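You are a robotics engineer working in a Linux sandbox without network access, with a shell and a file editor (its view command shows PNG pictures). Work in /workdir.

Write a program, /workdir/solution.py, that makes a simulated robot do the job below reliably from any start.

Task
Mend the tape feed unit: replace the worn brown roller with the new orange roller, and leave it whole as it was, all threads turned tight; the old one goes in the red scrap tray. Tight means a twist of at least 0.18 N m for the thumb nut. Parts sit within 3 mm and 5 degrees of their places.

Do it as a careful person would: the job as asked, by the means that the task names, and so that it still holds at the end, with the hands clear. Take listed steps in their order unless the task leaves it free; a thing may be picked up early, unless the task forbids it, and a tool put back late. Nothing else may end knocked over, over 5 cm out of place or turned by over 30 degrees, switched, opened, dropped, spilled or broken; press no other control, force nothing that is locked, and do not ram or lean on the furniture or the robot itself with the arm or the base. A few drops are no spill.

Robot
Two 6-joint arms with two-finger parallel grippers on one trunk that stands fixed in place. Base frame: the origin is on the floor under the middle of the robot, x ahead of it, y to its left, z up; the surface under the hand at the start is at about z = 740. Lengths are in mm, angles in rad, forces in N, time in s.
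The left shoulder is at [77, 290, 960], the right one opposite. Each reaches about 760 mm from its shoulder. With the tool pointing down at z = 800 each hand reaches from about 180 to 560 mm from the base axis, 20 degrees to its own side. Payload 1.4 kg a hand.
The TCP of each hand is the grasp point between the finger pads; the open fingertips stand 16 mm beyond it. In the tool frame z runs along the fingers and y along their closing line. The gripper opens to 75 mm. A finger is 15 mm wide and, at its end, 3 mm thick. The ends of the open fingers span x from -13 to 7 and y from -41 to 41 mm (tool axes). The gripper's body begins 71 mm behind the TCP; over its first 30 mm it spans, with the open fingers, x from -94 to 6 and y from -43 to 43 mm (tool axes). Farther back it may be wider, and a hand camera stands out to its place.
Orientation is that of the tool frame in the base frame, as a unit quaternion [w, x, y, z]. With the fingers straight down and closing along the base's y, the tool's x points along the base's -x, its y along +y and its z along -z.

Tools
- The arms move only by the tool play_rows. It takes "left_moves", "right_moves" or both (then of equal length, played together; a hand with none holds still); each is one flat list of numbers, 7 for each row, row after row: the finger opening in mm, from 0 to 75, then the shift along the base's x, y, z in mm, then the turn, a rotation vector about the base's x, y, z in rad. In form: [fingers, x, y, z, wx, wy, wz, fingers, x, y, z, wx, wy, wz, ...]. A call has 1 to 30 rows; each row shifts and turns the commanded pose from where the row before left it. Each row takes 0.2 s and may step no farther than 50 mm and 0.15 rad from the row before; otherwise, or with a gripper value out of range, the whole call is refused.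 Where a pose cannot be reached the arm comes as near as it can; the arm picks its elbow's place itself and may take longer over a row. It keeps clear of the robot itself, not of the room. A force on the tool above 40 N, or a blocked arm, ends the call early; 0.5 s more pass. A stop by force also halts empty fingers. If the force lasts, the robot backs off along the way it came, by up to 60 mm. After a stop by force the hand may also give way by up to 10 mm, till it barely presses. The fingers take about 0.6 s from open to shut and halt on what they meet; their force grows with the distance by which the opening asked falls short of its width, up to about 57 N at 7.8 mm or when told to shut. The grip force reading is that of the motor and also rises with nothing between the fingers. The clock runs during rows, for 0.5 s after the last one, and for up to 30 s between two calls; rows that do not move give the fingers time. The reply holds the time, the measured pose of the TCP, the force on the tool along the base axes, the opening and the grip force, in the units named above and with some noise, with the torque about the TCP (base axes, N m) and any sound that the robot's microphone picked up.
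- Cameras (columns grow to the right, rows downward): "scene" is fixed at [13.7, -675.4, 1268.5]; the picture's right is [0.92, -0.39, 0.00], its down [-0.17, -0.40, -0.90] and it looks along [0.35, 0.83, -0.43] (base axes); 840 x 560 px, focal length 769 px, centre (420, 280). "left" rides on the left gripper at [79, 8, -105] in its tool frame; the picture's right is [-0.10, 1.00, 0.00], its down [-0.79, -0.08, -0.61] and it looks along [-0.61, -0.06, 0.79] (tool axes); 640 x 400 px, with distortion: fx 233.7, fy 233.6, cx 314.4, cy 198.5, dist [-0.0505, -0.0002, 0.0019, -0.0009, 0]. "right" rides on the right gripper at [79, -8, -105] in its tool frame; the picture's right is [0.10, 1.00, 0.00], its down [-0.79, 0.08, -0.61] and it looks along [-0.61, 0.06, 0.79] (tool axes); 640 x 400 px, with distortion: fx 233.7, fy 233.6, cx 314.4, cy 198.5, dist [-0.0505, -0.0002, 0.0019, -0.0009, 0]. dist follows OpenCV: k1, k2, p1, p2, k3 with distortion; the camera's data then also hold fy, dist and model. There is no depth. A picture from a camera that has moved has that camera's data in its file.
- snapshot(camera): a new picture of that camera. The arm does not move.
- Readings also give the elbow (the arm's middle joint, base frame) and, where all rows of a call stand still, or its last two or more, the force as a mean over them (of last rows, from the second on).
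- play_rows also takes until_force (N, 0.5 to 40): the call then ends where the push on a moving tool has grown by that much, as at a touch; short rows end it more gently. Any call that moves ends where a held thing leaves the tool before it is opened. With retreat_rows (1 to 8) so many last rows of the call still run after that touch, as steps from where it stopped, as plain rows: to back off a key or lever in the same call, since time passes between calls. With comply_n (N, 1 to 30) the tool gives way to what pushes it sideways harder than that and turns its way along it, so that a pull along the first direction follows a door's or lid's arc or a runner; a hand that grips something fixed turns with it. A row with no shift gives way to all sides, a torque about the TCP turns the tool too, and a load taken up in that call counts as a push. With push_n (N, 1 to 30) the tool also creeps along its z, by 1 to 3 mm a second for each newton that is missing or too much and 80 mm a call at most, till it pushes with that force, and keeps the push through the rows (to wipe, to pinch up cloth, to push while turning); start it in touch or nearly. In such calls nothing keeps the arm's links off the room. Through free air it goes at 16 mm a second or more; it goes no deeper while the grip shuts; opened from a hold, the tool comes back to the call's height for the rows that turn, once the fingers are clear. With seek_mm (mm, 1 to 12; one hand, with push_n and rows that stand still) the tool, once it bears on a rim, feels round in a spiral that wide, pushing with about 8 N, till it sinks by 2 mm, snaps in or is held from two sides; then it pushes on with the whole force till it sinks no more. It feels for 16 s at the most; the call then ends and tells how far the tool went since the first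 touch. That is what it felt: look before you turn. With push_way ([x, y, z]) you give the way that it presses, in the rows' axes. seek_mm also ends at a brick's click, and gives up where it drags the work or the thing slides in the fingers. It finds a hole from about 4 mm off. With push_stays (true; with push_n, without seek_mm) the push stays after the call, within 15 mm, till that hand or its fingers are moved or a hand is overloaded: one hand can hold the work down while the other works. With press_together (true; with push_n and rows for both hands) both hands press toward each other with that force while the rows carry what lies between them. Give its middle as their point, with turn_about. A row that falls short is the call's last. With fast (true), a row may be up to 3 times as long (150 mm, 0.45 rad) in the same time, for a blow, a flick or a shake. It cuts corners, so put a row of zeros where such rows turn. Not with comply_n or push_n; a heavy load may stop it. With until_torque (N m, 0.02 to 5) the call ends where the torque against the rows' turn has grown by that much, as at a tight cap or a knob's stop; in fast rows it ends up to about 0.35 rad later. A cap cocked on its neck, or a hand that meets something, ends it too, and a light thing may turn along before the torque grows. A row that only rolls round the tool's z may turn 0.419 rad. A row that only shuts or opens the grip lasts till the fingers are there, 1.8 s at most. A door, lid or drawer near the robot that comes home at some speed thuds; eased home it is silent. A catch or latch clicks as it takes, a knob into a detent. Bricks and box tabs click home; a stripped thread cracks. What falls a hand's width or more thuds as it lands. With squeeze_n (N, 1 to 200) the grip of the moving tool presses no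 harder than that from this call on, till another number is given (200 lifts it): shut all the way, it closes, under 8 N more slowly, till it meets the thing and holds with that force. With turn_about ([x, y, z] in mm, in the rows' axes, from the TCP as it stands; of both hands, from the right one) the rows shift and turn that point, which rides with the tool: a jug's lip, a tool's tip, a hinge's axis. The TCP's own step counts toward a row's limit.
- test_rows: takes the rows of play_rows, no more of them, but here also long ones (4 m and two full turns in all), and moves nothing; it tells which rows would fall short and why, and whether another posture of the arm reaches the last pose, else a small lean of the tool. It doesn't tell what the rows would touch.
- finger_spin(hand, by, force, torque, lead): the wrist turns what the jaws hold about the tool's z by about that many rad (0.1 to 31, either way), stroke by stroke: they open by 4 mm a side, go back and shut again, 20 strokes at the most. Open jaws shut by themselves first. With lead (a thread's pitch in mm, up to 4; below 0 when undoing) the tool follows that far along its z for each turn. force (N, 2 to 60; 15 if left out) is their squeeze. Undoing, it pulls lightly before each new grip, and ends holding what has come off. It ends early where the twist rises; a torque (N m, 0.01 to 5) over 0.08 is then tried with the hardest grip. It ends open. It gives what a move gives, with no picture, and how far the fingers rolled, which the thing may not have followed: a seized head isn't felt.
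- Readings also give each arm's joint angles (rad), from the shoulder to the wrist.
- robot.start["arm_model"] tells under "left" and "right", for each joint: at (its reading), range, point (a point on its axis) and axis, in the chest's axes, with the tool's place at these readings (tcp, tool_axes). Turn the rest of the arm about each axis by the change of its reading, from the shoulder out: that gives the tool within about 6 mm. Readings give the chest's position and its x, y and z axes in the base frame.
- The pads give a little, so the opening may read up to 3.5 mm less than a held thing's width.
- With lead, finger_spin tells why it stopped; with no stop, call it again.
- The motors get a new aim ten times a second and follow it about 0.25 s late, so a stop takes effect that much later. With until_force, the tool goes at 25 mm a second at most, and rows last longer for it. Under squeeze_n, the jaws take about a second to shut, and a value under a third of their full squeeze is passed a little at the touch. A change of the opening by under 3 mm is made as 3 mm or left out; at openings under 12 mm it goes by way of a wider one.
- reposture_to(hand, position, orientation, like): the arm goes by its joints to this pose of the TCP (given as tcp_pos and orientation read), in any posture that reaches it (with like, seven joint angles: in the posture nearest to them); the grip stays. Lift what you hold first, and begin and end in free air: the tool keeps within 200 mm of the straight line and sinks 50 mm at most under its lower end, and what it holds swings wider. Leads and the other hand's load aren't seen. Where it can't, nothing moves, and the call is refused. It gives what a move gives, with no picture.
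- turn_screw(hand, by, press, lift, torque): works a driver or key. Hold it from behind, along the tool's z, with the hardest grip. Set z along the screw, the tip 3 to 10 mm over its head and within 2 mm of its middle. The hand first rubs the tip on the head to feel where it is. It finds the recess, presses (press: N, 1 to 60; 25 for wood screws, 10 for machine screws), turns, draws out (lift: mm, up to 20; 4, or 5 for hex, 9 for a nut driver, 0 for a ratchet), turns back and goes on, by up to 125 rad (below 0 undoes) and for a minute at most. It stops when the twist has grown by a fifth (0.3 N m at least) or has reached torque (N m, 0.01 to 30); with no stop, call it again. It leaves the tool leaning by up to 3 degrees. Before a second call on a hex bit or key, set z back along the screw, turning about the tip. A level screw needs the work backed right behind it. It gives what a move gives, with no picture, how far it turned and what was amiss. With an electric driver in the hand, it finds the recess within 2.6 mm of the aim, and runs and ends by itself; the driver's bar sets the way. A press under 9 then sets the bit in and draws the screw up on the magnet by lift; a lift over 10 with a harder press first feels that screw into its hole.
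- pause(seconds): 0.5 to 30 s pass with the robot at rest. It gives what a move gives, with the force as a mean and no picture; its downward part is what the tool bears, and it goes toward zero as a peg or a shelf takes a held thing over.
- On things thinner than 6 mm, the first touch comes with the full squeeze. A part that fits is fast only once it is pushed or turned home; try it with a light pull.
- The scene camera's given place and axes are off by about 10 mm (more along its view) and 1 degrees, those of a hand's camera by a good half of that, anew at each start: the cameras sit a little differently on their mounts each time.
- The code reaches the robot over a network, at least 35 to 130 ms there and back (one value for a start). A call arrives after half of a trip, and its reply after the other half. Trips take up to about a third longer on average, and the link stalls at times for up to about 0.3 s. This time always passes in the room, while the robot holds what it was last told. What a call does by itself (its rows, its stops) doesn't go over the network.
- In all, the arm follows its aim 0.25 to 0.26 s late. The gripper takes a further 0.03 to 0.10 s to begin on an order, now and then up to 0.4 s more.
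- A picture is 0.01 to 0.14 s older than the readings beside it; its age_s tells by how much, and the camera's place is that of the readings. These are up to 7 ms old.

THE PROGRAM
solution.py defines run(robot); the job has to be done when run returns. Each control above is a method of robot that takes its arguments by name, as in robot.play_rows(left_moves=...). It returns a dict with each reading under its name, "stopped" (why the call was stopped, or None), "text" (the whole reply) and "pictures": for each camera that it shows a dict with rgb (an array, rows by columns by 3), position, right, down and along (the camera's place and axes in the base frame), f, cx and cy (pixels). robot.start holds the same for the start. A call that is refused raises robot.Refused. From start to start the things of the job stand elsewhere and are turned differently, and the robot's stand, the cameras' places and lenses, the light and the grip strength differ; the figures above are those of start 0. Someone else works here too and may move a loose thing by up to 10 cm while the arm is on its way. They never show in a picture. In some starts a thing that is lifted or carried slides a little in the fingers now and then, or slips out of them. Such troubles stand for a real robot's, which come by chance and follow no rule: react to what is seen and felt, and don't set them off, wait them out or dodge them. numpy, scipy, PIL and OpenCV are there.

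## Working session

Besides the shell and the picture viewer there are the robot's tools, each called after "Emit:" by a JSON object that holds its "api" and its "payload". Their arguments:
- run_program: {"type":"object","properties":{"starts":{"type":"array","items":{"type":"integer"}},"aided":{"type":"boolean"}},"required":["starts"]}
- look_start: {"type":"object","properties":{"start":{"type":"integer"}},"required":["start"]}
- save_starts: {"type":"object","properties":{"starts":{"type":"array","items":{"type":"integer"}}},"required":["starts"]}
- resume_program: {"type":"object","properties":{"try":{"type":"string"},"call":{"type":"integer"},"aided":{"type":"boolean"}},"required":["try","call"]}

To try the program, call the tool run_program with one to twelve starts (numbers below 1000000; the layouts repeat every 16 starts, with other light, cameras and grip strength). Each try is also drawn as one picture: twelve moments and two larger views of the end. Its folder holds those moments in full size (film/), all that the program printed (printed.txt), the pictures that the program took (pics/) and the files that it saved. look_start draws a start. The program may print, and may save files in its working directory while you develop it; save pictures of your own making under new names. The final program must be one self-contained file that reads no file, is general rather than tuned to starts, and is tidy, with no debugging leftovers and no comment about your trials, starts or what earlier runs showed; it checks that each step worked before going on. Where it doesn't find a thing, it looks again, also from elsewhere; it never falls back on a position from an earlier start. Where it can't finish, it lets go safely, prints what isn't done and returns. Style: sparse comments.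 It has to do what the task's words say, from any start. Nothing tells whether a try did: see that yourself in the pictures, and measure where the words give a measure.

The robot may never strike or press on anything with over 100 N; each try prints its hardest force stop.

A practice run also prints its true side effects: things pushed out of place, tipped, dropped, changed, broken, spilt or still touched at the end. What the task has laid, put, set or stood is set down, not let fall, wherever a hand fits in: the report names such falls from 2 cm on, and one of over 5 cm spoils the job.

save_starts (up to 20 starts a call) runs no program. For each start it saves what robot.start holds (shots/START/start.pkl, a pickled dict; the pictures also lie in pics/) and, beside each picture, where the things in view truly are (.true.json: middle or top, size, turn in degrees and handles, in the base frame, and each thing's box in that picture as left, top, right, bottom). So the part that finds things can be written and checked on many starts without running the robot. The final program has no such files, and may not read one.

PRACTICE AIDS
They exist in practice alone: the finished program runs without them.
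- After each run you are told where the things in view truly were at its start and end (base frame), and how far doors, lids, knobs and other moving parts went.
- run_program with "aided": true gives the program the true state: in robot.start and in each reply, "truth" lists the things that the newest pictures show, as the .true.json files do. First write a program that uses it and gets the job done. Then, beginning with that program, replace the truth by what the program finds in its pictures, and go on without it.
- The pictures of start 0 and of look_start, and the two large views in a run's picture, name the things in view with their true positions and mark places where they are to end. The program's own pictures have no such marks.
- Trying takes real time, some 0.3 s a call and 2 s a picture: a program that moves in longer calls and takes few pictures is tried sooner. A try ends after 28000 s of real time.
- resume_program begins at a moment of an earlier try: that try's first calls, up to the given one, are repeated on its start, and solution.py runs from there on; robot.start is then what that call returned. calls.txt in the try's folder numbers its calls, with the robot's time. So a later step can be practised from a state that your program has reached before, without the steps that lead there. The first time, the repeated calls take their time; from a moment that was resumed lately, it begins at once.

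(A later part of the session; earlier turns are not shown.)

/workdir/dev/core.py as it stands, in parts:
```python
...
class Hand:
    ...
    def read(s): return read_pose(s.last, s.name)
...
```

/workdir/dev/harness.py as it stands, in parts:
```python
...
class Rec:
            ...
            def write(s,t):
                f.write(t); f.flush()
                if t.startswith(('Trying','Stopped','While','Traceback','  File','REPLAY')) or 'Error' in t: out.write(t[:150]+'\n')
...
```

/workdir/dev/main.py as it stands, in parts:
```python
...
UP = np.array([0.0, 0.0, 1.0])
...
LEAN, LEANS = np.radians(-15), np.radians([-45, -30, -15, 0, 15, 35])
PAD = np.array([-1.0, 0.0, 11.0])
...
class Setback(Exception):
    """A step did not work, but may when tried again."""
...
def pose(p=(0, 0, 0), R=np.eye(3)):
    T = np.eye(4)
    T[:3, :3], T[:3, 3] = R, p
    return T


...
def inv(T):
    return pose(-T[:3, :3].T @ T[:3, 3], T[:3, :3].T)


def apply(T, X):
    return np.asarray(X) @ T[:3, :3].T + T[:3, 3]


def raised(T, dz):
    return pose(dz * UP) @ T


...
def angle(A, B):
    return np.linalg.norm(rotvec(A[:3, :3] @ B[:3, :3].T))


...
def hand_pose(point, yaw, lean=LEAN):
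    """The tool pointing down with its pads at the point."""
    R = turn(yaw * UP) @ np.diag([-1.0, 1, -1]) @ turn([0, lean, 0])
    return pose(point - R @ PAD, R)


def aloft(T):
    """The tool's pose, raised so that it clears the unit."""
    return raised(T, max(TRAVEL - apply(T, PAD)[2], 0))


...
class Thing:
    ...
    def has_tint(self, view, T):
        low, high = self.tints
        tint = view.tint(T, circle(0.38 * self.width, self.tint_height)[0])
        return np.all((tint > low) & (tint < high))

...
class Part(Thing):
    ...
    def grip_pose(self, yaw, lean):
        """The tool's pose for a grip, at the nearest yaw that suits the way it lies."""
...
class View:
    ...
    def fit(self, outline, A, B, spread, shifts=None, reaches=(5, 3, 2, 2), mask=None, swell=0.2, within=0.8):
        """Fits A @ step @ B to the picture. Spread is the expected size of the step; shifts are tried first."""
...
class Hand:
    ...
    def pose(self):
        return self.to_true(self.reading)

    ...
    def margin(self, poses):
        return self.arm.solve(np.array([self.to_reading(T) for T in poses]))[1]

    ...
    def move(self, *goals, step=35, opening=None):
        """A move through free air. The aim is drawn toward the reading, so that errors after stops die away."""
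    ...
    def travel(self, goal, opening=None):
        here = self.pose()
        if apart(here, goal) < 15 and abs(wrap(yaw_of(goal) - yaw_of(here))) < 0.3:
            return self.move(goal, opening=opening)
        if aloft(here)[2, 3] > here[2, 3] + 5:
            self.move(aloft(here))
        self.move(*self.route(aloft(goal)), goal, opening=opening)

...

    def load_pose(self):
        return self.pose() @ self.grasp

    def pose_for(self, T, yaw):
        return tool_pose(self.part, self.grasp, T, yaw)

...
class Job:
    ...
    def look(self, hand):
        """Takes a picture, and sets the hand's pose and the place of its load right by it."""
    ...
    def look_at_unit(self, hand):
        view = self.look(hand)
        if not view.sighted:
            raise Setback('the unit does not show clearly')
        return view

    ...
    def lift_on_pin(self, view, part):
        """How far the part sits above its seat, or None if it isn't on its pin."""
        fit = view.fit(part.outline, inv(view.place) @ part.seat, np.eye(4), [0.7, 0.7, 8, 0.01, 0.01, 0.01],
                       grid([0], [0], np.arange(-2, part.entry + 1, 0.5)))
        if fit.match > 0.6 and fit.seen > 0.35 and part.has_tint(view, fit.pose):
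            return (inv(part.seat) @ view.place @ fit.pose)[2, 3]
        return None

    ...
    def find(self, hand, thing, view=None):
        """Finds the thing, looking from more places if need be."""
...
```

```bash
cd /workdir; sed -n 830,1130p dev/main.py
```

```text
        mask = view.hidden.copy()
        for T, low, high in boxes:
            view.cover(mask, apply(inv(view.place) @ T, grid(*zip(low, high))))
        return mask

    def levels(self, thing):
        """The heights at which the thing may lie, each with the boxes that may hide it there and with its support."""
        boxes, above = self.unit_boxes(), [part.box() for part in (self.bridge, *self.nuts) if part.mounted]
        levels = {TABLE: (boxes, None), PLATE: (above, boxes[0])}
        if self.bridge.mounted and thing in self.nuts:
            levels[PLATE + NUT_SEAT] = above[1:], above[0]
        return levels

    def footings(self, view, thing):
        """Where patches of the thing's colour are, other than its twin."""
        z, eye = 0.6 * thing.height, view.place[:3, 3]
        twins = [apply(part.pose, part.middle) - eye for part in self.parts
                 if part.name == thing.name and part is not thing and not part.lost]
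        for floor, (boxes, support) in self.levels(thing).items():
            if support is None or thing.lost and view.sighted:
                for T in view.blobs(thing, floor + z, self.masked(view, boxes), 0 if support else 0.3):
                    ray = (T[:3, 3] - eye) / np.linalg.norm(T[:3, 3] - eye)
                    if (all(np.linalg.norm(np.cross(ray, twin)) > 18 for twin in twins)
                            and (support is None or box_gap(T[:3, 3] - (z + 2) * UP, support) < 3)):
                        yield raised(T, -z)

    def fit_at(self, view, thing, footing):
        """The best fit of the thing at the footing, over the ways in which it may rest: merit, share seen and pose."""
        X = apply(raised(footing, 3), thing.hull)
        mask = self.masked(view, [box for box in self.obstacles([thing])[1:]
                                  if not thing.round or between(box, view.place[:3, 3], X).any()])
        near, tilt = np.arange(-9, 9.1, 1.5) * (1 if thing.round else 1.6), 0.02 + thing.wobble
        spread = [10, 10, (2 if view.sighted else 8) + 60 * thing.wobble, tilt, tilt, 0.3]
        A, fits = inv(view.place) @ footing, []
        for B in thing.ways_to_rest():
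            fit = view.fit(thing.loose_outline, A, B, spread, grid(near, near, [0]), mask=mask, swell=0.35, within=1)
            fits.append((fit.merit + 0.04 * (not fits), fit, B))
            if not 0.1 < fits[0][0] < 0.99:
                break
        merit, fit, B = max(fits, key=lambda entry: entry[0])
        T = view.place @ fit.pose
        T = level(T @ inv(B)) @ B if not thing.wobble else T if T[2, 2] < 0.995 else level(T)
        return merit * (fit.seen > 0.5 and thing.has_tint(view, fit.pose)), fit.seen, T

    def spot(self, view, thing):
        """Looks for the thing where it was, then elsewhere, the nearest first."""
        if thing.lost and self.spot_at_home(view, thing):
            return True
        if thing.pose is not None and not thing.lost:
            x, y, z = thing.footing()
            z = min(self.levels(thing), key=lambda floor: abs(floor - z))
            merit, _, T = self.fit_at(view, thing, upright((x, y, z), 0 if thing.round else yaw_of(thing.pose)))
            if merit > (0.7 if abs(T[2, 2] - thing.pose[2, 2]) < 0.1 and apart(T, thing.pose) < 8 else 0.8):
                thing.pose = T
                return True
        found = []
        for footing in sorted(self.footings(view, thing), key=lambda T: thing.pose is None or apart(T, thing.pose)):
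            merit, seen, T = self.fit_at(view, thing, footing)
            if merit > 0.8 and seen > 0.6:
                found.append((merit + 0.3 * seen, T))
                if found[-1][0] > 1.15:
                    break
        if found:
            thing.pose, thing.lost = max(found, key=lambda entry: entry[0])[1], False
        return bool(found)

    def spot_at_home(self, view, part):
        """Tells whether a lost part has landed on its pin, or in the tray if it is the worn roller."""
        lift = None if part.seat is None or not view.sighted else self.lift_on_pin(view, part)
        if lift is not None:
            part.pose, part.lost, part.mounted = raised(part.seat, lift), False, True
        elif part is self.worn and self.worn_in_tray(view):
            part.pose, part.lost = raised(self.tray.pose, 4), False
        return not part.lost

    def lift_on_pin(self, view, part):
        """How far the part sits above its seat, or None if it isn't on its pin."""
        fit = view.fit(part.outline, inv(view.place) @ part.seat, np.eye(4), [0.7, 0.7, 8, 0.01, 0.01, 0.01],
                       grid([0], [0], np.arange(-2, part.entry + 1, 0.5)))
        if fit.match > 0.6 and fit.seen > 0.35 and part.has_tint(view, fit.pose):
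            return (inv(part.seat) @ view.place @ fit.pose)[2, 3]
        return None

    def viewpoints(self, hand, around=None):
        poses = []
        if around is not None:
            x = min(around[0, 3], self.unit.pose[0, 3] + 20)
            for dx, dy, yaw in [(0, 0, 0), (0, 0, 1.3), (0, 0, -1.3), (-60, 130, 0), (-60, -130, 0)]:
                poses.append(hand_pose(np.array([max(x + dx, 240), around[1, 3] + dy, TABLE + 180]), yaw))
        for x, y, yaw in [(310, 130, 0), (300, 380, 0), (240, 200, 0), (400, 150, -1.2), (420, 380, 0), (330, 0, -0.8)]:
            poses.append(hand_pose(np.array([x, y * hand.side, 970]), yaw * hand.side, 0 if x < 320 else LEAN))
        if self.tray.pose is not None:
            poses.append(hand_pose(self.tray.pose[:3, 3] + 140 * UP, -np.pi / 2))
        return [T for T, margin in zip(poses, hand.margin(poses)) if margin > 0.05]

    def find(self, hand, thing, view=None):
        """Finds the thing, looking from more places if need be."""
        if self.spot(self.look(hand) if view is None else view, thing):
            return
        thing.lost = thing.pose is not None and thing in self.parts
        for seeker in [hand] if hand.holding else [hand, self.other(hand)]:
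            self.other(seeker).rest()
            for T in self.viewpoints(seeker, thing.pose):
                seeker.travel(T)
                if self.spot(self.look(seeker), thing):
                    return
        raise Impasse(f'the {thing.name} is nowhere to be seen')

    def map_table(self, view):
        u, shown = view.from_above(TABLE, view.hidden)
        self.table |= shown & view.green(u) & (np.linalg.norm(CELLS - view.place[:2, 3], axis=2) < 450)
        points = np.dstack([CELLS, np.full(self.table.shape, TABLE + 1)])
        disc = cv2.getStructuringElement(cv2.MORPH_ELLIPSE, (21, 21))
        known = self.table | (box_gap(points, self.unit_boxes()[0]) < 25)
        if self.tray.pose is not None:
            known |= box_gap(points, self.tray.box()) < 25
        known = cv2.morphologyEx(known.astype(np.uint8), cv2.MORPH_CLOSE, disc)
        self.room = CELL * (distance_transform_edt(known) - distance_transform_edt(1 - known))

    def survey(self):
        for hand in self.hands[::-1]:
            for T in self.viewpoints(hand):
                hand.travel(T, 75)
                view = self.look(hand)
                if view and self.spot_unit(hand, view):
                    break
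            else:
                raise Setback(f'the {hand.name} camera does not find the unit')
            self.take_stock(view)
            hand.travel(hand.rest_pose, 0)
            self.take_stock(self.look(hand))
        for thing in (self.tray, self.new):
            if thing.pose is None:
                self.find(self.hands[0], thing)

    def take_stock(self, view):
        for thing in (self.tray, self.new):
            if thing.pose is None:
                self.spot(view, thing)
        self.map_table(view)

    # Planning

    def loose_parts(self):
        return [part for part in self.parts if part.pose is not None and not part.mounted and not part.lost]

    def obstacles(self, but=()):
        trunk = np.eye(4), (-300, -600, 0), (162, 600, 865)
        things = [t for t in (self.tray, *self.loose_parts()) if t.pose is not None and t not in but]
        return [trunk, *self.unit_boxes(), *(thing.box() for thing in things)]

    def hidden_share(self, hand, part, poses):
        """How much of the part the camera would not see, with the tool just over each pose."""
        eyes = np.array([(raised(P, CLOSE) @ inv(hand.mount))[:3, 3] for P in poses])
        points = apply(poses[0], PAD) + grid([-7, 7], [-7, 7], [0])
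        return np.mean([np.any([between(box, X, eyes) for box in self.obstacles([part])], 0) for X in points], 0)

    def rate(self, hand, part, poses, but=(), seated=False):
        """The merit of each pose of the tool at the part. After setbacks, chance has a say, so that tries differ."""
        margin = np.minimum(hand.margin(poses), hand.margin([aloft(P) for P in poses]))
        merit, fair = 40 * np.minimum(margin, 0.35), margin > 0.07
        if hand.holding:
            yaws = hand.unwound(np.array([yaw_of(P) for P in (hand.pose(), *poses)]))
            merit -= (2 if part.round else 30) * abs(yaws[1:] - yaws[0])
        if not seated:
            X = np.array([apply(P, hand_points(part.opening)) for P in poses])
            gap = np.min([box_gap(X, box).min(1) for box in self.obstacles([part, *but])], 0)
            past_table = np.minimum(cell_value(self.room, X) + 0.5 * (X[..., 2] - TABLE), 0).min(1)
            merit += np.minimum(gap, 25) - 25 + 0.5 * past_table + self.setbacks * self.dice.random(len(poses))
            merit -= 0 if hand.holding else 150 * self.hidden_share(hand, part, poses) ** 2
            fair &= [all(apart(P, T) > 40 or angle(P, T) > 0.35 for T in hand.barred) for P in poses]
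            fair &= (gap > (10 if hand.holding else 2)) & (X[..., 2].min(1) > [apply(P, PAD)[2] - 12 for P in poses])
        return np.where(fair, merit, -np.inf)

    def best_grip(self, hand, part, T, but=(), grasp=None):
        """The best yaw of the hand for the part at T, after its merit; None if there is none."""
        seated = part.seat is not None and apart(T, part.seat) < 1 and T[2, 3] > PLATE - 5
        free = part.round and not seated
        yaws = hand.unwound(np.arange(24) * np.pi / 12 if free else yaw_of(T) + np.array([-1, 1]) * np.pi / 2)
        poses = [tool_pose(part, part.grasp if grasp is None else grasp, T, yaw) for yaw in yaws]
        merit = self.rate(hand, part, poses, but, seated)
        return (merit.max(), yaws[merit.argmax()]) if np.isfinite(merit.max()) else None

    def any_grip(self, part):
        """Hand, yaw and lean for a part however it lies, best such that it can be stood up."""
        options = []
        for hand in self.hands:
            grips = grid(hand.unwound(np.arange(24) * np.pi / 12), LEANS)
            poses = [part.grip_pose(*grip) for grip in grips]
            for P, (_, lean), merit in zip(poses, grips, self.rate(hand, part, poses)):
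                needed = part.upright_lean(inv(P) @ part.pose)
                tilt_left = np.pi if needed is None else abs(needed - np.clip(needed, LEANS[0], LEANS[-1]))
                options.append((merit - 60 * tilt_left - 10 * abs(lean - LEAN), hand, yaw_of(P), lean))
        merit, *grip = max(options, key=lambda option: option[0])
        if not np.isfinite(merit):
            raise Setback(f'no hand gets at the {part.name}')
        return grip

    def free_places(self, hand, taker):
        """Pose and yaw for the load at bare places from which the taker can pick it again, the nearest first."""
        part, here = hand.part, hand.load_pose()
        needed = part.upright_lean(hand.grasp)
        lean = LEAN if needed is None else np.clip(needed, LEANS[0], LEANS[-1])
        rest = part.resting((hand_pose(UP, np.pi / 2, lean) @ hand.grasp)[:3, :3]) if part.round else np.eye(4)
        offsets = grid(np.arange(-270, 30, 15), np.arange(-360, 361, 15), [TABLE - PLATE])
        places = sorted((self.unit.pose @ pose(offset) for offset in offsets),
                        key=lambda T: apart(T, here) + 0.5 * apart(T, self.unit.pose))
        spine = line((0, -part.length / 2, 0), (0, part.length / 2, 0), 9, part.width / part.length / 2)[0]
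        X = np.array([apply(T, spine + 5 * UP) for T in places])
        gaps = [box_gap(X, box) for box in self.obstacles([part])]
        gaps += [box_gap(X, p.box()) - 15 for p in self.loose_parts() if p is not part]
        gaps = np.min(gaps, (0, 2))
        for least_gap, least_merit in ((45, -5), (25, -25)):
            for T, points, gap in zip(places, X, gaps):
                if gap > least_gap and cell_value(self.room, points).min() > 35:
                    grips = [self.best_grip(hand, part, T @ rest, grasp=hand.grasp), self.best_grip(taker, part, T)]
                    if all(grips) and min(grips)[0] > least_merit:
                        yield T @ rest, grips[0][1]

    def swing(self, hand, nut):
        """The widest run of yaws through which the hand can turn the nut."""
        yaws = -hand.side * np.pi / 4 + np.radians(np.arange(-175, 176, 5))
        poses = [tool_pose(nut, nut.grasp, nut.seat, yaw) for yaw in yaws]
        fair = np.minimum(hand.margin(poses), hand.margin([aloft(T) for T in poses])) > 0.08
        ends = np.flatnonzero(np.diff(np.r_[0, fair, 0])).reshape(-1, 2)
        return max(((yaws[a], yaws[b - 1]) for a, b in ends), key=np.ptp, default=(0, 0))

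    def nut_hand(self, nut):
        hand = max(self.hands, key=lambda h: np.ptp(self.swing(h, nut)) - 0.002 * apart(h.rest_pose, nut.seat))
        if np.ptp(self.swing(hand, nut)) < 1:
            raise Impasse('no hand can turn the thumb nut')
        return hand

    def best_hand(self, part, goal, but=()):
        """The hand that reaches the goal; if both do, one that reaches the part as well."""
        def merit(hand):
            grips = [self.best_grip(hand, part, T, but) for T in (goal, level(part.pose))]
            at_work = 0.01 * apart(hand.pose(), hand.rest_pose)
            return [grip is not None for grip in grips], sum(grip[0] for grip in grips if grip) + at_work

        hand = max(self.hands, key=merit)
        if not merit(hand)[0][0]:
            raise Impasse(f'no hand gets at the place of the {part.name}')
        return hand

    # Picking and placing

    def reach_in(self, hand, T, yaw):
        """Brings the open fingers round a part that sits on the unit."""
        goal = hand.pose_for(T, yaw)
        hand.travel(aloft(goal), hand.part.opening)
        self.look_at_unit(hand)
        hand.move(raised(goal, 20))
        view = self.look_at_unit(hand)
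        hand.move(raised(goal, 14), goal, step=8)
        return view

    def grip_for(self, hand, part, T, but=()):
        grip = self.best_grip(hand, part, T, but)
        if grip is None:
            raise Setback(f'the {hand.name} hand has no room for the {part.name}')
        return grip[1]

    def close_in(self, hand, part, yaw, lean):
        """Brings the open fingers round a loose part, unless it lies otherwise than was thought."""
        at, tilt = part.footing(), part.pose[2, 2]

        def as_thought():
            return np.linalg.norm(part.footing() - at) < 20 and abs(part.pose[2, 2] - tilt) < 0.1 and not part.mounted

        hand.travel(aloft(part.grip_pose(yaw, lean)), part.opening)
        self.find(hand, part)
        if not as_thought():
            return False
        self.other(hand).rest()
        hand.travel(raised(part.grip_pose(yaw, lean), CLOSE), part.opening)
        at = part.footing()
        if not self.spot(self.look(hand), part):
            raise Setback(f'the {part.name} does not show from close by')
        if not as_thought():
            return False
        goal = part.grip_pose(yaw, lean)
        hand.move(raised(goal, 22), raised(goal, 9), step=10)
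        hand.aim = hand.reading
        hand.move(raised(goal, 1.8), step=3)
        hand.grasp = inv(goal) @ part.pose
        return True

    def pick(self, hand, part, yaw, lean=LEAN):
        self.other(hand).rest()
        hand.prepare(part)
        if part.mounted:
            self.reach_in(hand, part.pose, yaw)
        elif not self.close_in(hand, part, yaw, lean):
            return False
        hand.shut()
        hand.holding, mounted, part.mounted = True, part.mounted, False
        if mounted and hand.pull(part.entry + 8) < part.entry:
            hand.sink(part.entry + 10, give=9)
            hand.release()
            part.pose, part.mounted = part.seat, True
```

```bash
cd /workdir; sed -n 1130,1430p dev/main.py; cat dev/harness.py
```

```text
            part.pose, part.mounted = part.seat, True
            raise Setback(f'the {part.name} sticks')
        hand.move(aloft(hand.pose()), step=20)
        return True

    def fetch(self, hand, part):
        """Gets the part into this hand. If it has fallen over or is out of reach, it is first put somewhere better."""
        for _ in range(10):
            grip = part.stands() and self.best_grip(hand, part, part.pose)
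            if not grip:
                self.shift(part, hand)
            elif self.pick(hand, part, grip[1]):
                return
        raise Setback(f'the {part.name} cannot be picked')

    def shift(self, part, taker=None):
        if part.mounted:
            hand = self.best_hand(part, part.pose)
            yaw, lean = self.grip_for(hand, part, part.pose), LEAN
        else:
            hand, yaw, lean = self.any_grip(part)
        if self.pick(hand, part, yaw, lean):
            self.park(hand, taker)

    def set_down(self, hand, T, yaw):
        hand.move(aloft(hand.pose_for(T, yaw)), hand.pose_for(raised(T, 9), yaw), step=20)
        if not hand.sink(27):
            raise Setback(f'the {hand.part.name} found no footing')
        hand.release()
        hand.move(aloft(hand.pose()))

    def park(self, hand, taker=None):
        part = hand.part
        for T, yaw in self.free_places(hand, taker or hand):
            aside = T if part.round else T @ pose((45, 0, 0))
            hand.travel(aloft(hand.pose_for(aside, yaw)))
            if self.is_bare(self.look(hand), part, T):
                self.set_down(hand, T, yaw)
                return self.find(hand, part)
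        raise Impasse(f'there is no room to put the {part.name} down')

    def is_bare(self, view, part, T):
        u, shown = view.from_above(TABLE, self.masked(view, self.obstacles([part])[1:]))
        half = np.array([part.width, part.length, 0]) / 2
        shown &= box_gap(np.dstack([CELLS, np.full(shown.shape, TABLE)]), (level(T), -half, half + UP)) < 15
        white = (view.pixel(view.layers['white'], u) > 150) & ~view.green(u)
        taken = shown & (white | (view.pixel(view.layers['warm'], u) > 25))
        if taken.sum() * CELL ** 2 < 120:
            return True
        self.room = np.minimum(self.room, CELL * distance_transform_edt(~taken))
        return False

    def line_up(self, hand, T, yaw):
        """Brings the load to T, each time from above, so that the arm's lag is the same and drops out."""
        for _ in range(6):
            hand.move(hand.pose_for(raised(T, 6), yaw), hand.pose_for(T, yaw), step=4)
            self.look_at_unit(hand)
            hand.aim = hand.reading
            error = inv(hand.pose_for(T, yaw) @ hand.grasp) @ hand.load_pose()
            if np.linalg.norm(error[:2, 3]) < 0.6 and (hand.part.round or abs(yaw_of(error)) < 0.007):
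                return

    def offers(self, hand, yaw):
        """Holds the load over its pins again and again, a little nearer or farther along the camera's view."""
        part = hand.part
        toward = -np.array([np.cos(yaw), np.sin(yaw), 0])
        for offset in (0, 1.5, -1.5, 0, 3, -3):
            if not part.round:
                hand.travel(aloft(hand.pose_for(part.seat @ pose((-85, 0, 0)), yaw)))
                if not self.look(hand).load_seen:
                    raise Setback(f'the {part.name} does not show in the fingers')
            hand.travel(aloft(hand.pose_for(part.seat, yaw)))
            self.look_at_unit(hand)
            if angle(hand.pose_for(part.seat, yaw), hand_pose(UP, yaw)) > 0.25:
                break
            self.line_up(hand, pose(offset * toward) @ raised(part.seat, part.entry + 4), yaw)
            yield
            hand.move(aloft(hand.pose()), step=15)
        raise Setback(f'the {part.name} does not go on')

    def load_lift(self, hand):
        self.look(hand)
        return (inv(hand.part.seat) @ hand.load_pose())[2, 3]

    # The steps

    def take_off(self, part, floor=TABLE):
        """Done when the part lies no higher than the floor: a nut that fell on the plate waits till the bridge is off."""
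        for _ in range(5):
            if part.footing()[2] < floor + 20:
                return
            if part.mounted and part in self.nuts:
                self.park(self.unscrew(part))
            else:
                self.shift(part)
        raise Setback(f'the {part.name} is still on the unit')

    def unscrew(self, nut):
        hand = self.nut_hand(nut)
        self.other(hand).rest()
        hand.prepare(nut)
        low, high = self.swing(hand, nut)
        lift = self.lift_on_pin(self.reach_in(hand, nut.seat, low), nut) or 0.0
        back = []
        for _ in range(int(10 * 2 * np.pi / (high - low))):
            T = raised(nut.seat, np.clip(lift, 0, THREAD_START - NUT_SEAT))
            hand.shut(back + [(nut.opening, hand.pose_for(T, low))], 200)
            before = hand.pose()[2, 3]
            hand.play([(0, P) for P in hand.arc(T, low, high, 7)], fast=True)
            lift += PITCH * (high - low) / (2 * np.pi)
            if (lift > 3.5 or hand.pose()[2, 3] - before > 3) and hand.comes_free():
                hand.holding, nut.mounted = True, False
                hand.move(aloft(hand.pose()), step=20)
                return hand
            back = [(nut.opening, P) for P in [None, *hand.arc(raised(T, 4), high, low, -3.5)]]
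        hand.release()
        raise Setback('the thumb nut does not come off')

    def tell_rollers_apart(self):
        hand = self.best_hand(self.worn, self.worn.seat)
        self.other(hand).rest()
        hand.prepare(self.worn)
        hand.travel(aloft(hand.pose_for(self.worn.seat, self.grip_for(hand, self.worn, self.worn.seat))), self.worn.opening)
        view = self.look_at_unit(hand)
        tints = {y: view.tint(inv(view.place) @ self.unit.pose, circle(12, 25, (0, y))[0]).sum() for y in (-AXLE, AXLE)}
        if not np.ptp(list(tints.values())) > 0.25:
            raise Setback('the rollers cannot be told apart')
        self.seat(self.worn, max(tints, key=tints.get), 0, AXLE_TOP)
        self.new.seat, self.new.entry = self.worn.seat, self.worn.entry

    def scrap(self):
        worn, tray = self.worn, self.tray
        if apart(worn.pose, tray.pose) < 30:
            return
        hand = self.best_hand(worn, raised(tray.pose, 4), [tray])
        self.fetch(hand, worn)
        for _ in range(4):
            T = raised(tray.pose, 4)
            yaw = self.grip_for(hand, worn, T, [tray])
            hand.travel(aloft(hand.pose_for(T, yaw)))
            self.find(hand, tray)
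            if apart(tray.pose, hand.load_pose()) < 25:
                break
        else:
            raise Setback('the tray is not where it seemed')
        self.set_down(hand, raised(tray.pose, 4), yaw)
        if not self.worn_in_tray(self.look(hand)):
            worn.lost = True
            raise Setback('the worn roller does not show in the tray')

    def worn_in_tray(self, view):
        """Tells from a steep view whether enough of the tray's inside is brown."""
        if apart(view.place, self.tray.pose) > 0.8 * (view.place[2, 3] - TABLE):
            return False
        self.spot(view, self.tray)
        X = apply(inv(view.place) @ self.tray.pose, grid(np.arange(-44, 45, 2), np.arange(-54, 55, 2), [18]))
        u = view.project(X)
        r, g, b = view.pixel(view.rgb, u[view.shown(u, view.hidden)]).T
        return 4 * ((r > g) & (r - g < 0.42 * r) & (g - b > 0.06 * r)).sum() > 400

    def put_on(self, part):
        if part.mounted and part.pose[2, 3] < part.seat[2, 3] + 2:
            return
        hand = self.best_hand(part, part.seat)
        self.fetch(hand, part)
        for _ in self.offers(hand, self.grip_for(hand, part, part.seat)):
            hand.sink(part.entry + 14, 4, 6)
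            lift = self.load_lift(hand)
            if 3 < lift < part.entry - 4:
                hand.sink(lift + 12, 4, 13)
                lift = self.load_lift(hand)
            if lift < 3:
                break
        hand.release()
        part.pose, part.mounted = part.seat, True
        hand.move(raised(hand.pose(), 25), step=12)
        hand.move(aloft(hand.pose()))

    def screw_on(self, nut):
        hand = self.nut_hand(nut)
        low, high = self.swing(hand, nut)
        if not nut.mounted:
            self.fetch(hand, nut)
            for _ in self.offers(hand, high):
                hand.sink(15, give=5)
                T = pose((0, 0, (inv(nut.seat) @ hand.load_pose())[2, 3] - 4)) @ nut.seat
                hand.play([(0, P) for P in hand.arc(T, high, low, -1)], fast=True)
                if not hand.comes_free():
                    break
            hand.release()
            nut.pose, nut.mounted = nut.seat, True
            hand.move(raised(hand.pose(), 25))
        self.other(hand).rest()
        hand.prepare(nut)
        self.run_down(hand, nut, low, high)
        self.tighten(hand, nut, high)
        hand.move(aloft(hand.pose()))

    def nut_lift(self, view, nut):
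        lift = self.lift_on_pin(view, nut)
        if lift is None:
            nut.lost, nut.mounted = True, False
            raise Setback('the thumb nut is not on its stud')
        return max(lift, 0.0)

    def run_down(self, hand, nut, low, high):
        lift = self.nut_lift(self.reach_in(hand, raised(nut.seat, THREAD_START - NUT_SEAT), high), nut)
        back = []
        for _ in range(int(10 * 2 * np.pi / (high - low))):
            T = raised(nut.seat, lift)
            hand.shut(back + [(nut.opening, hand.pose_for(T, high))])
            stopped = hand.play([(0, P) for P in hand.arc(T, high, low, -0.5)], fast=True, until_torque=0.2)
            lift = max(lift - PITCH * (high - low) / (2 * np.pi), 0)
            back = [(nut.opening, P) for P in [None, *hand.arc(T, hand.unwound(yaw_of(hand.pose())), high)]]
            if stopped or lift == 0:
                hand.play(back, fast=True)
                lift, back = self.nut_lift(self.look_at_unit(hand), nut), []
                if stopped and lift < 3.2:
                    return
        hand.release()
        raise Setback('the thumb nut does not run down')

    def tighten(self, hand, nut, high):
        """Turns till the pads slip on the nut, which keeps the thread from harm, and measures that twist."""
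        for squeeze in (40, 200):
            hand.move(hand.pose_for(nut.seat, high), hand.pose_for(nut.seat, high - 0.3))
            friction = hand.torque
            hand.shut(squeeze=squeeze)
            twists = []
            for yaw in high - 0.3 - 0.17 * np.arange(1, 9):
                hand.play([(0, T) for T in hand.way([hand.pose_for(nut.seat, yaw)], 5, 0.06)])
                twists.append(hand.torque - friction)
            hand.release()
            if sorted(twists)[-3] > 0.22:
                return
        raise Setback('the thumb nut does not get tight')

    def recover(self):
        for hand in self.hands:
            if not hand.holding and hand.part is not None and hand.opening == 0:
                hand.release()
            if apart(hand.pose(), hand.rest_pose) > 40:
                hand.move(aloft(hand.pose()), step=15)
            if hand.holding:
                self.park(hand)
        for part in self.parts:
            if part.lost:
                self.find(min(self.hands, key=lambda hand: apart(hand.pose(), part.pose)), part)

    def attempt(self, step):
        for self.setbacks in range(8):
            try:
                if self.setbacks:
                    self.recover()
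                return step()
            except Setback as setback:
                print(f'Trying again: {setback}.')
        raise Impasse('too many setbacks')

    def withdraw(self):
        def let_go():
            if hand.holding:
                hand.sink(hand.pose()[2, 3] - TABLE, 4, 6)
            if hand.holding or hand.part and hand.opening == 0:
                hand.release()

        for hand in sorted(self.hands, key=lambda h: h.pose()[2, 3]):
            for action in (lambda: hand.holding and self.park(hand), let_go, hand.rest):
                try:
                    action()
                except (Setback, Impasse) as trouble:
                    print(f'While withdrawing: {trouble}.')

    def run(self):
        first, second = self.nuts
        steps = [('find the unit, the new roller and the tray', self.survey),
                 ('take the first thumb nut off', lambda: self.take_off(first, PLATE)),
                 ('take the second thumb nut off', lambda: self.take_off(second, PLATE)),
                 ('take the bridge off', lambda: [self.take_off(part) for part in (self.bridge, first, second)]),
                 ('tell which roller is the worn one', self.tell_rollers_apart),
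                 ('put the worn roller in the scrap tray', self.scrap),
                 ('put the orange roller on', lambda: self.put_on(self.new)),
                 ('put the bridge back', lambda: self.put_on(self.bridge)),
                 ('screw the first thumb nut tight', lambda: self.screw_on(first)),
                 ('screw the second thumb nut tight', lambda: self.screw_on(second))]
        try:
            while steps:
                self.attempt(steps[0][1])
                print(f'Done: {steps.pop(0)[0]}.')
        except Impasse as impasse:
            print(f'Stopped, because {impasse}. Not done: {"; ".join(name for name, _ in steps)}.')
        self.withdraw()


def run(robot):
    Job(robot).run()
"""Dev only: records every reply, can replay an earlier try, prints details."""
import sys, pickle, os, time, traceback, json
sys.path.insert(0,'/workdir/dev')
import numpy as np
np.set_printoptions(precision=1,suppress=True,linewidth=220,legacy='1.25')
class End(BaseException): pass
class Rec:
    def __init__(s, robot, replay=None, upto=None):
        s.robot=robot; s.log=[]; s.old=[]; s.truth={}; s.n=0; s.Refused=getattr(robot,'Refused',type('R',(Exception,),{}))
        if replay:
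            L=load(replay); s.start=L[0][2]; s.old=L[1:]
            if robot is not None: upto=min(range(1,len(L)),key=lambda i:abs(L[i][2].get('time',-9)-robot.start['time'])) if upto is None else upto
            if upto: s.old=s.old[:upto]
        else: s.start=robot.start
        s.f=open('log.pkl','wb') if robot is not None else None
        s.keep('start',{},s.start)
    def keep(s,name,kw,r):
        if s.f: pickle.dump((name,kw,r),s.f); s.f.flush()
        s.last=r
    def __getattr__(s,name):
        def call(**kw):
            s.n+=1
            if s.old:
                n,k,r=s.old.pop(0)
                if n!=name or set(k)!=set(kw): print('REPLAY MISMATCH',s.n,n,name,list(k),list(kw)); raise End()
            elif s.robot is None: raise End()
            else: r=getattr(s.robot,name)(**kw)
            s.keep(name,kw,r); return r
        return call
def load(run):
    L=[]; f=open(f'/workdir/runs/{run}/log.pkl','rb')
    while True:
        try: L.append(pickle.load(f))
        except Exception: return L
def instrument(m,rec):
    deg=np.degrees
    def caller():
        f=sys._getframe(2); n=[]
        while f and len(n)<3:
            if f.f_code.co_filename.endswith('main.py') and f.f_code.co_name not in('<lambda>','attempt','run'): n.append(f.f_code.co_name)
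            f=f.f_back
        return '<'.join(n)
    note=m.Hand.note
    def n2(s,r):
        note(s,r); h=s.name
        if hasattr(s,'aim'):
            T=s.pose(); x=[k for k in r if 'out of reach' in k]
            print(f"#{rec.n} {r['time']:.1f} {h[0]} {caller()[5:]} pad {m.apply(T,m.PAD)} yaw {deg(m.yaw_of(T)):.0f} F {np.array(r[h+'_wrist_force'])} tq {r[h+'_wrist_torque'][2]} g {s.width}",(r['stopped'] or '')[:110],r[x[0]] if x else '',*[f'{k}: {r[k]}' for k in r if 'sound' in k or 'heard' in k or 'micro' in k])
    m.Hand.note=n2
    fit=m.View.fit
    def f2(s,outline,*a,**k):
        f=fit(s,outline,*a,**k); s.__dict__.setdefault('fits',[]).append((outline,f)); FITS.append((getattr(getattr(outline,'__self__',None),'name','fingers').split()[-1][:4],f)); return f
    m.View.fit=f2; FITS=[]
    def flush():
        F=sorted(FITS,key=lambda f:-f[1].merit)[:3] if len(FITS)>4 else FITS; t=(f'[{len(FITS)}] ' if len(FITS)>4 else '')+' '.join(f'{n} {f.match:.2f}({f.merit:.2f})/{f.seen:.2f}' for n,f in F); FITS.clear(); return t
    NAMES={'orange roller':'orange roller','worn roller':'worn brown roller','bridge':'bearing bridge','thumb nut':'thumb nut','scrap tray':'red scrap tray'}
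    st=rec.start.get('truth'); U0=None
    if st:
        c=[t['centre'] for t in st if t['name']=='red scrap tray inside' and 0] 
        n=[t['centre'] for t in st if t['name']=='bearing bridge']
        if n: U0=np.array(n[0])-[0,-.5,34]
    def vs(job,part,T):
        tr=[t for t in rec.last.get('truth') or [] if t['name']==NAMES[part.name]]
        if not tr or U0 is None: return ''
        p=m.apply(m.inv(job.unit.pose)@T,[0,0,part.height/2]); t=min(tr,key=lambda t:np.linalg.norm(t['centre']-U0-p))
        return f"err {p-(t['centre']-U0)} tilt {deg(np.arccos(np.clip(T[2,2],-1,1))):.0f}/{t['tilt']}"
    look=m.Job.look
    def l2(s,h):
        FITS.clear(); v=look(s,h); rec.view=v; rec.job=s
        if v is None: print("look None",flush()); return v
        t=f"#{rec.n} look {caller()} {flush()} sighted {v.sighted} shift {h.shift} {deg(m.rotvec(h.tilt))}"
        if h.holding:
            D=m.inv(h.part.grasp)@h.grasp; L=m.inv(s.unit.pose)@h.load_pose()
            t+=f" grasp {h.grasp[:3,3]-h.part.grasp[:3,3]} {deg(m.rotvec(h.grasp[:3,:3]@h.part.grasp[:3,:3].T))} load {L[:3,3]} {deg(m.yaw_of(L)):.1f} {vs(s,h.part,h.load_pose())}"
        print(t)
        if HOOK: HOOK[0](rec,s,h,v)
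        return v
    m.Job.look=l2
    spot=m.Job.spot
    def s2(s,v,th,*a,**k):
        r=spot(s,v,th,*a,**k); print('     spot',th.name,r,flush(),(m.inv(s.unit.pose)@th.pose)[:3,3] if r else '',vs(s,th,th.pose) if r else ''); return r
    m.Job.spot=s2
    lp=m.Job.lift_on_pin
    def p2(s,v,part):
        r=lp(s,v,part); print('     lift',r and round(r,2),flush(),vs(s,part,m.raised(part.seat,r)) if r is not None else ''); return r
    m.Job.lift_on_pin=p2
HOOK=[]
def module(path):
    import types
    m=types.ModuleType('main'); m.SRC=open(path).read(); exec(compile(m.SRC,'main.py','exec'),m.__dict__); return m
def go(robot,replay=None,upto=None,patch=None,current=False):
    if robot is not None:
        out=sys.stdout; f=open('details.txt','w')
        class Tee:
            def write(s,t):
                f.write(t); f.flush()
                if t.startswith(('Trying','Stopped','While','Traceback','  File','REPLAY')) or 'Error' in t: out.write(t[:150]+'\n')
            def flush(s): out.flush()
        sys.stdout=Tee()
        try: return go2(robot,replay,upto,patch,current)
        finally: sys.stdout=out
    return go2(robot,replay,upto,patch,current)
def go2(robot,replay=None,upto=None,patch=None,current=False):
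    used=f'/workdir/runs/{replay}/used.txt'
    m=module(used if robot is None and not current and os.path.exists(used) else '/workdir/dev/main.py')
    if robot is not None: open('used.txt','w').write(m.SRC)
    rec=Rec(robot,replay,upto); instrument(m,rec); rec.m=m
    if patch: patch(m,rec)
    t=time.time()
    try: m.run(rec)
    except End: print('END')
    except Exception: traceback.print_exc(file=sys.stdout)
    print('wall',time.time()-t)
    return rec
if __name__=='__main__': go(None,sys.argv[1],current=len(sys.argv)>2)
```

```bash
cd /workdir; cp dev/main.py dev/main_020b.py; python3 - <<'E'
s=open('dev/main.py').read()
def rep(a,b):
    global s
    assert s.count(a)==1,(s.count(a),a)
    s=s.replace(a,b)
rep("""    def load_pose(self):
""","""    def barely_holds(self):
        return apply(inv(self.grasp), PAD)[2] > self.part.height + 2.5

    def load_pose(self):
""")
rep("""            self.look_at_unit(hand)
            if angle(hand.pose_for(part.seat, yaw), hand_pose(UP, yaw)) > 0.25:
                break
""","""            self.look_at_unit(hand)
            if hand.barely_holds() or angle(hand.pose_for(part.seat, yaw), hand_pose(UP, yaw)) > 0.25:
                raise Setback(f'the {part.name} has slid in the fingers')
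""")
rep("""        hand.travel(aloft(part.grip_pose(yaw, lean)), part.opening)
        self.find(hand, part)
""","""        hovers = [aloft(part.grip_pose(yaw, a)) for a in (max(lean, LEAN), lean)]
        hand.travel(hovers[0] if hand.margin(hovers)[0] > 0.05 else hovers[1], part.opening)
        self.find(hand, part)
""")
rep("""        hand.move(raised(hand.pose(), 25), step=12)
        hand.move(aloft(hand.pose()))

""","""        hand.move(raised(hand.pose(), 25), step=12)
        hand.move(aloft(hand.pose()))
        view = self.look(hand)
        lift = self.lift_on_pin(view, part) or 0.0
        if lift > 4 or not part.has_tint(view, inv(view.place) @ part.seat):
            part.lost, part.mounted = True, False
            raise Setback(f'the {part.name} does not sit in its place')

""")
rep("if fit.match > 0.6 and fit.seen > 0.35 and part.has_tint(view, fit.pose):","if fit.match > (0.6 if part.round else 0.5) and fit.seen > 0.35 and part.has_tint(view, fit.pose):")
open('dev/main.py','w').write(s)
E
python3 -c "import ast;ast.parse(open('/workdir/dev/main.py').read())"; ls runs | tail -12; cat dev/cv.py | head -40
```

```text
019_start9
020_start32
020_start33
020_start38
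020_start39
020_start41
020_start42
020_start44
020_start45
020_start46
020_start47
021_start47
"""Rebuilds job/hand/view from the cache."""
import sys,pickle,glob,copy,types
sys.path.insert(0,'/workdir/dev')
import numpy as np, cv2, harness
m=harness.module('/workdir/dev/main.py')
def runs(pat='019_*'): return sorted(p.split('/')[-1][:-4] for p in glob.glob(f'/workdir/cache/{pat}.pkl'))
def load(run):
    st,L=pickle.load(open(f'/workdir/cache/{run}.pkl','rb'))
    job=m.Job(types.SimpleNamespace(start=st,Refused=KeyError))
    U0=np.array([t['centre'] for t in st['truth'] if t['name']=='bearing bridge'][0])-[0,-.5,34]
    return job,L,U0
def restore(job,s,after=False):
    h=job.hands[s['hand']=='right']; h.tool,h.width,h.reading=s['tool'],s['width'],s['reading']
    h.shift,h.tilt,h.grasp=(s['shift2'],s['tilt2'],s['grasp2']) if after else (s['shift'],s['tilt'],s['grasp'])
    h.holding=s['held']; h.part=job.parts[s['holding']] if s['held'] else None
    for t,d in zip((*job.parts,job.unit,job.tray),s['things']): t.__dict__.update(copy.deepcopy(d))
    v=m.View(s['picture']); v.hide_hand(h.tool,h.width)
    if after:
        if h.holding: v.cover(v.hidden,m.apply(h.tool@h.grasp,h.part.corners()))
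        v.place,v.sighted=s['place'],s['sighted']
    return h,v
```

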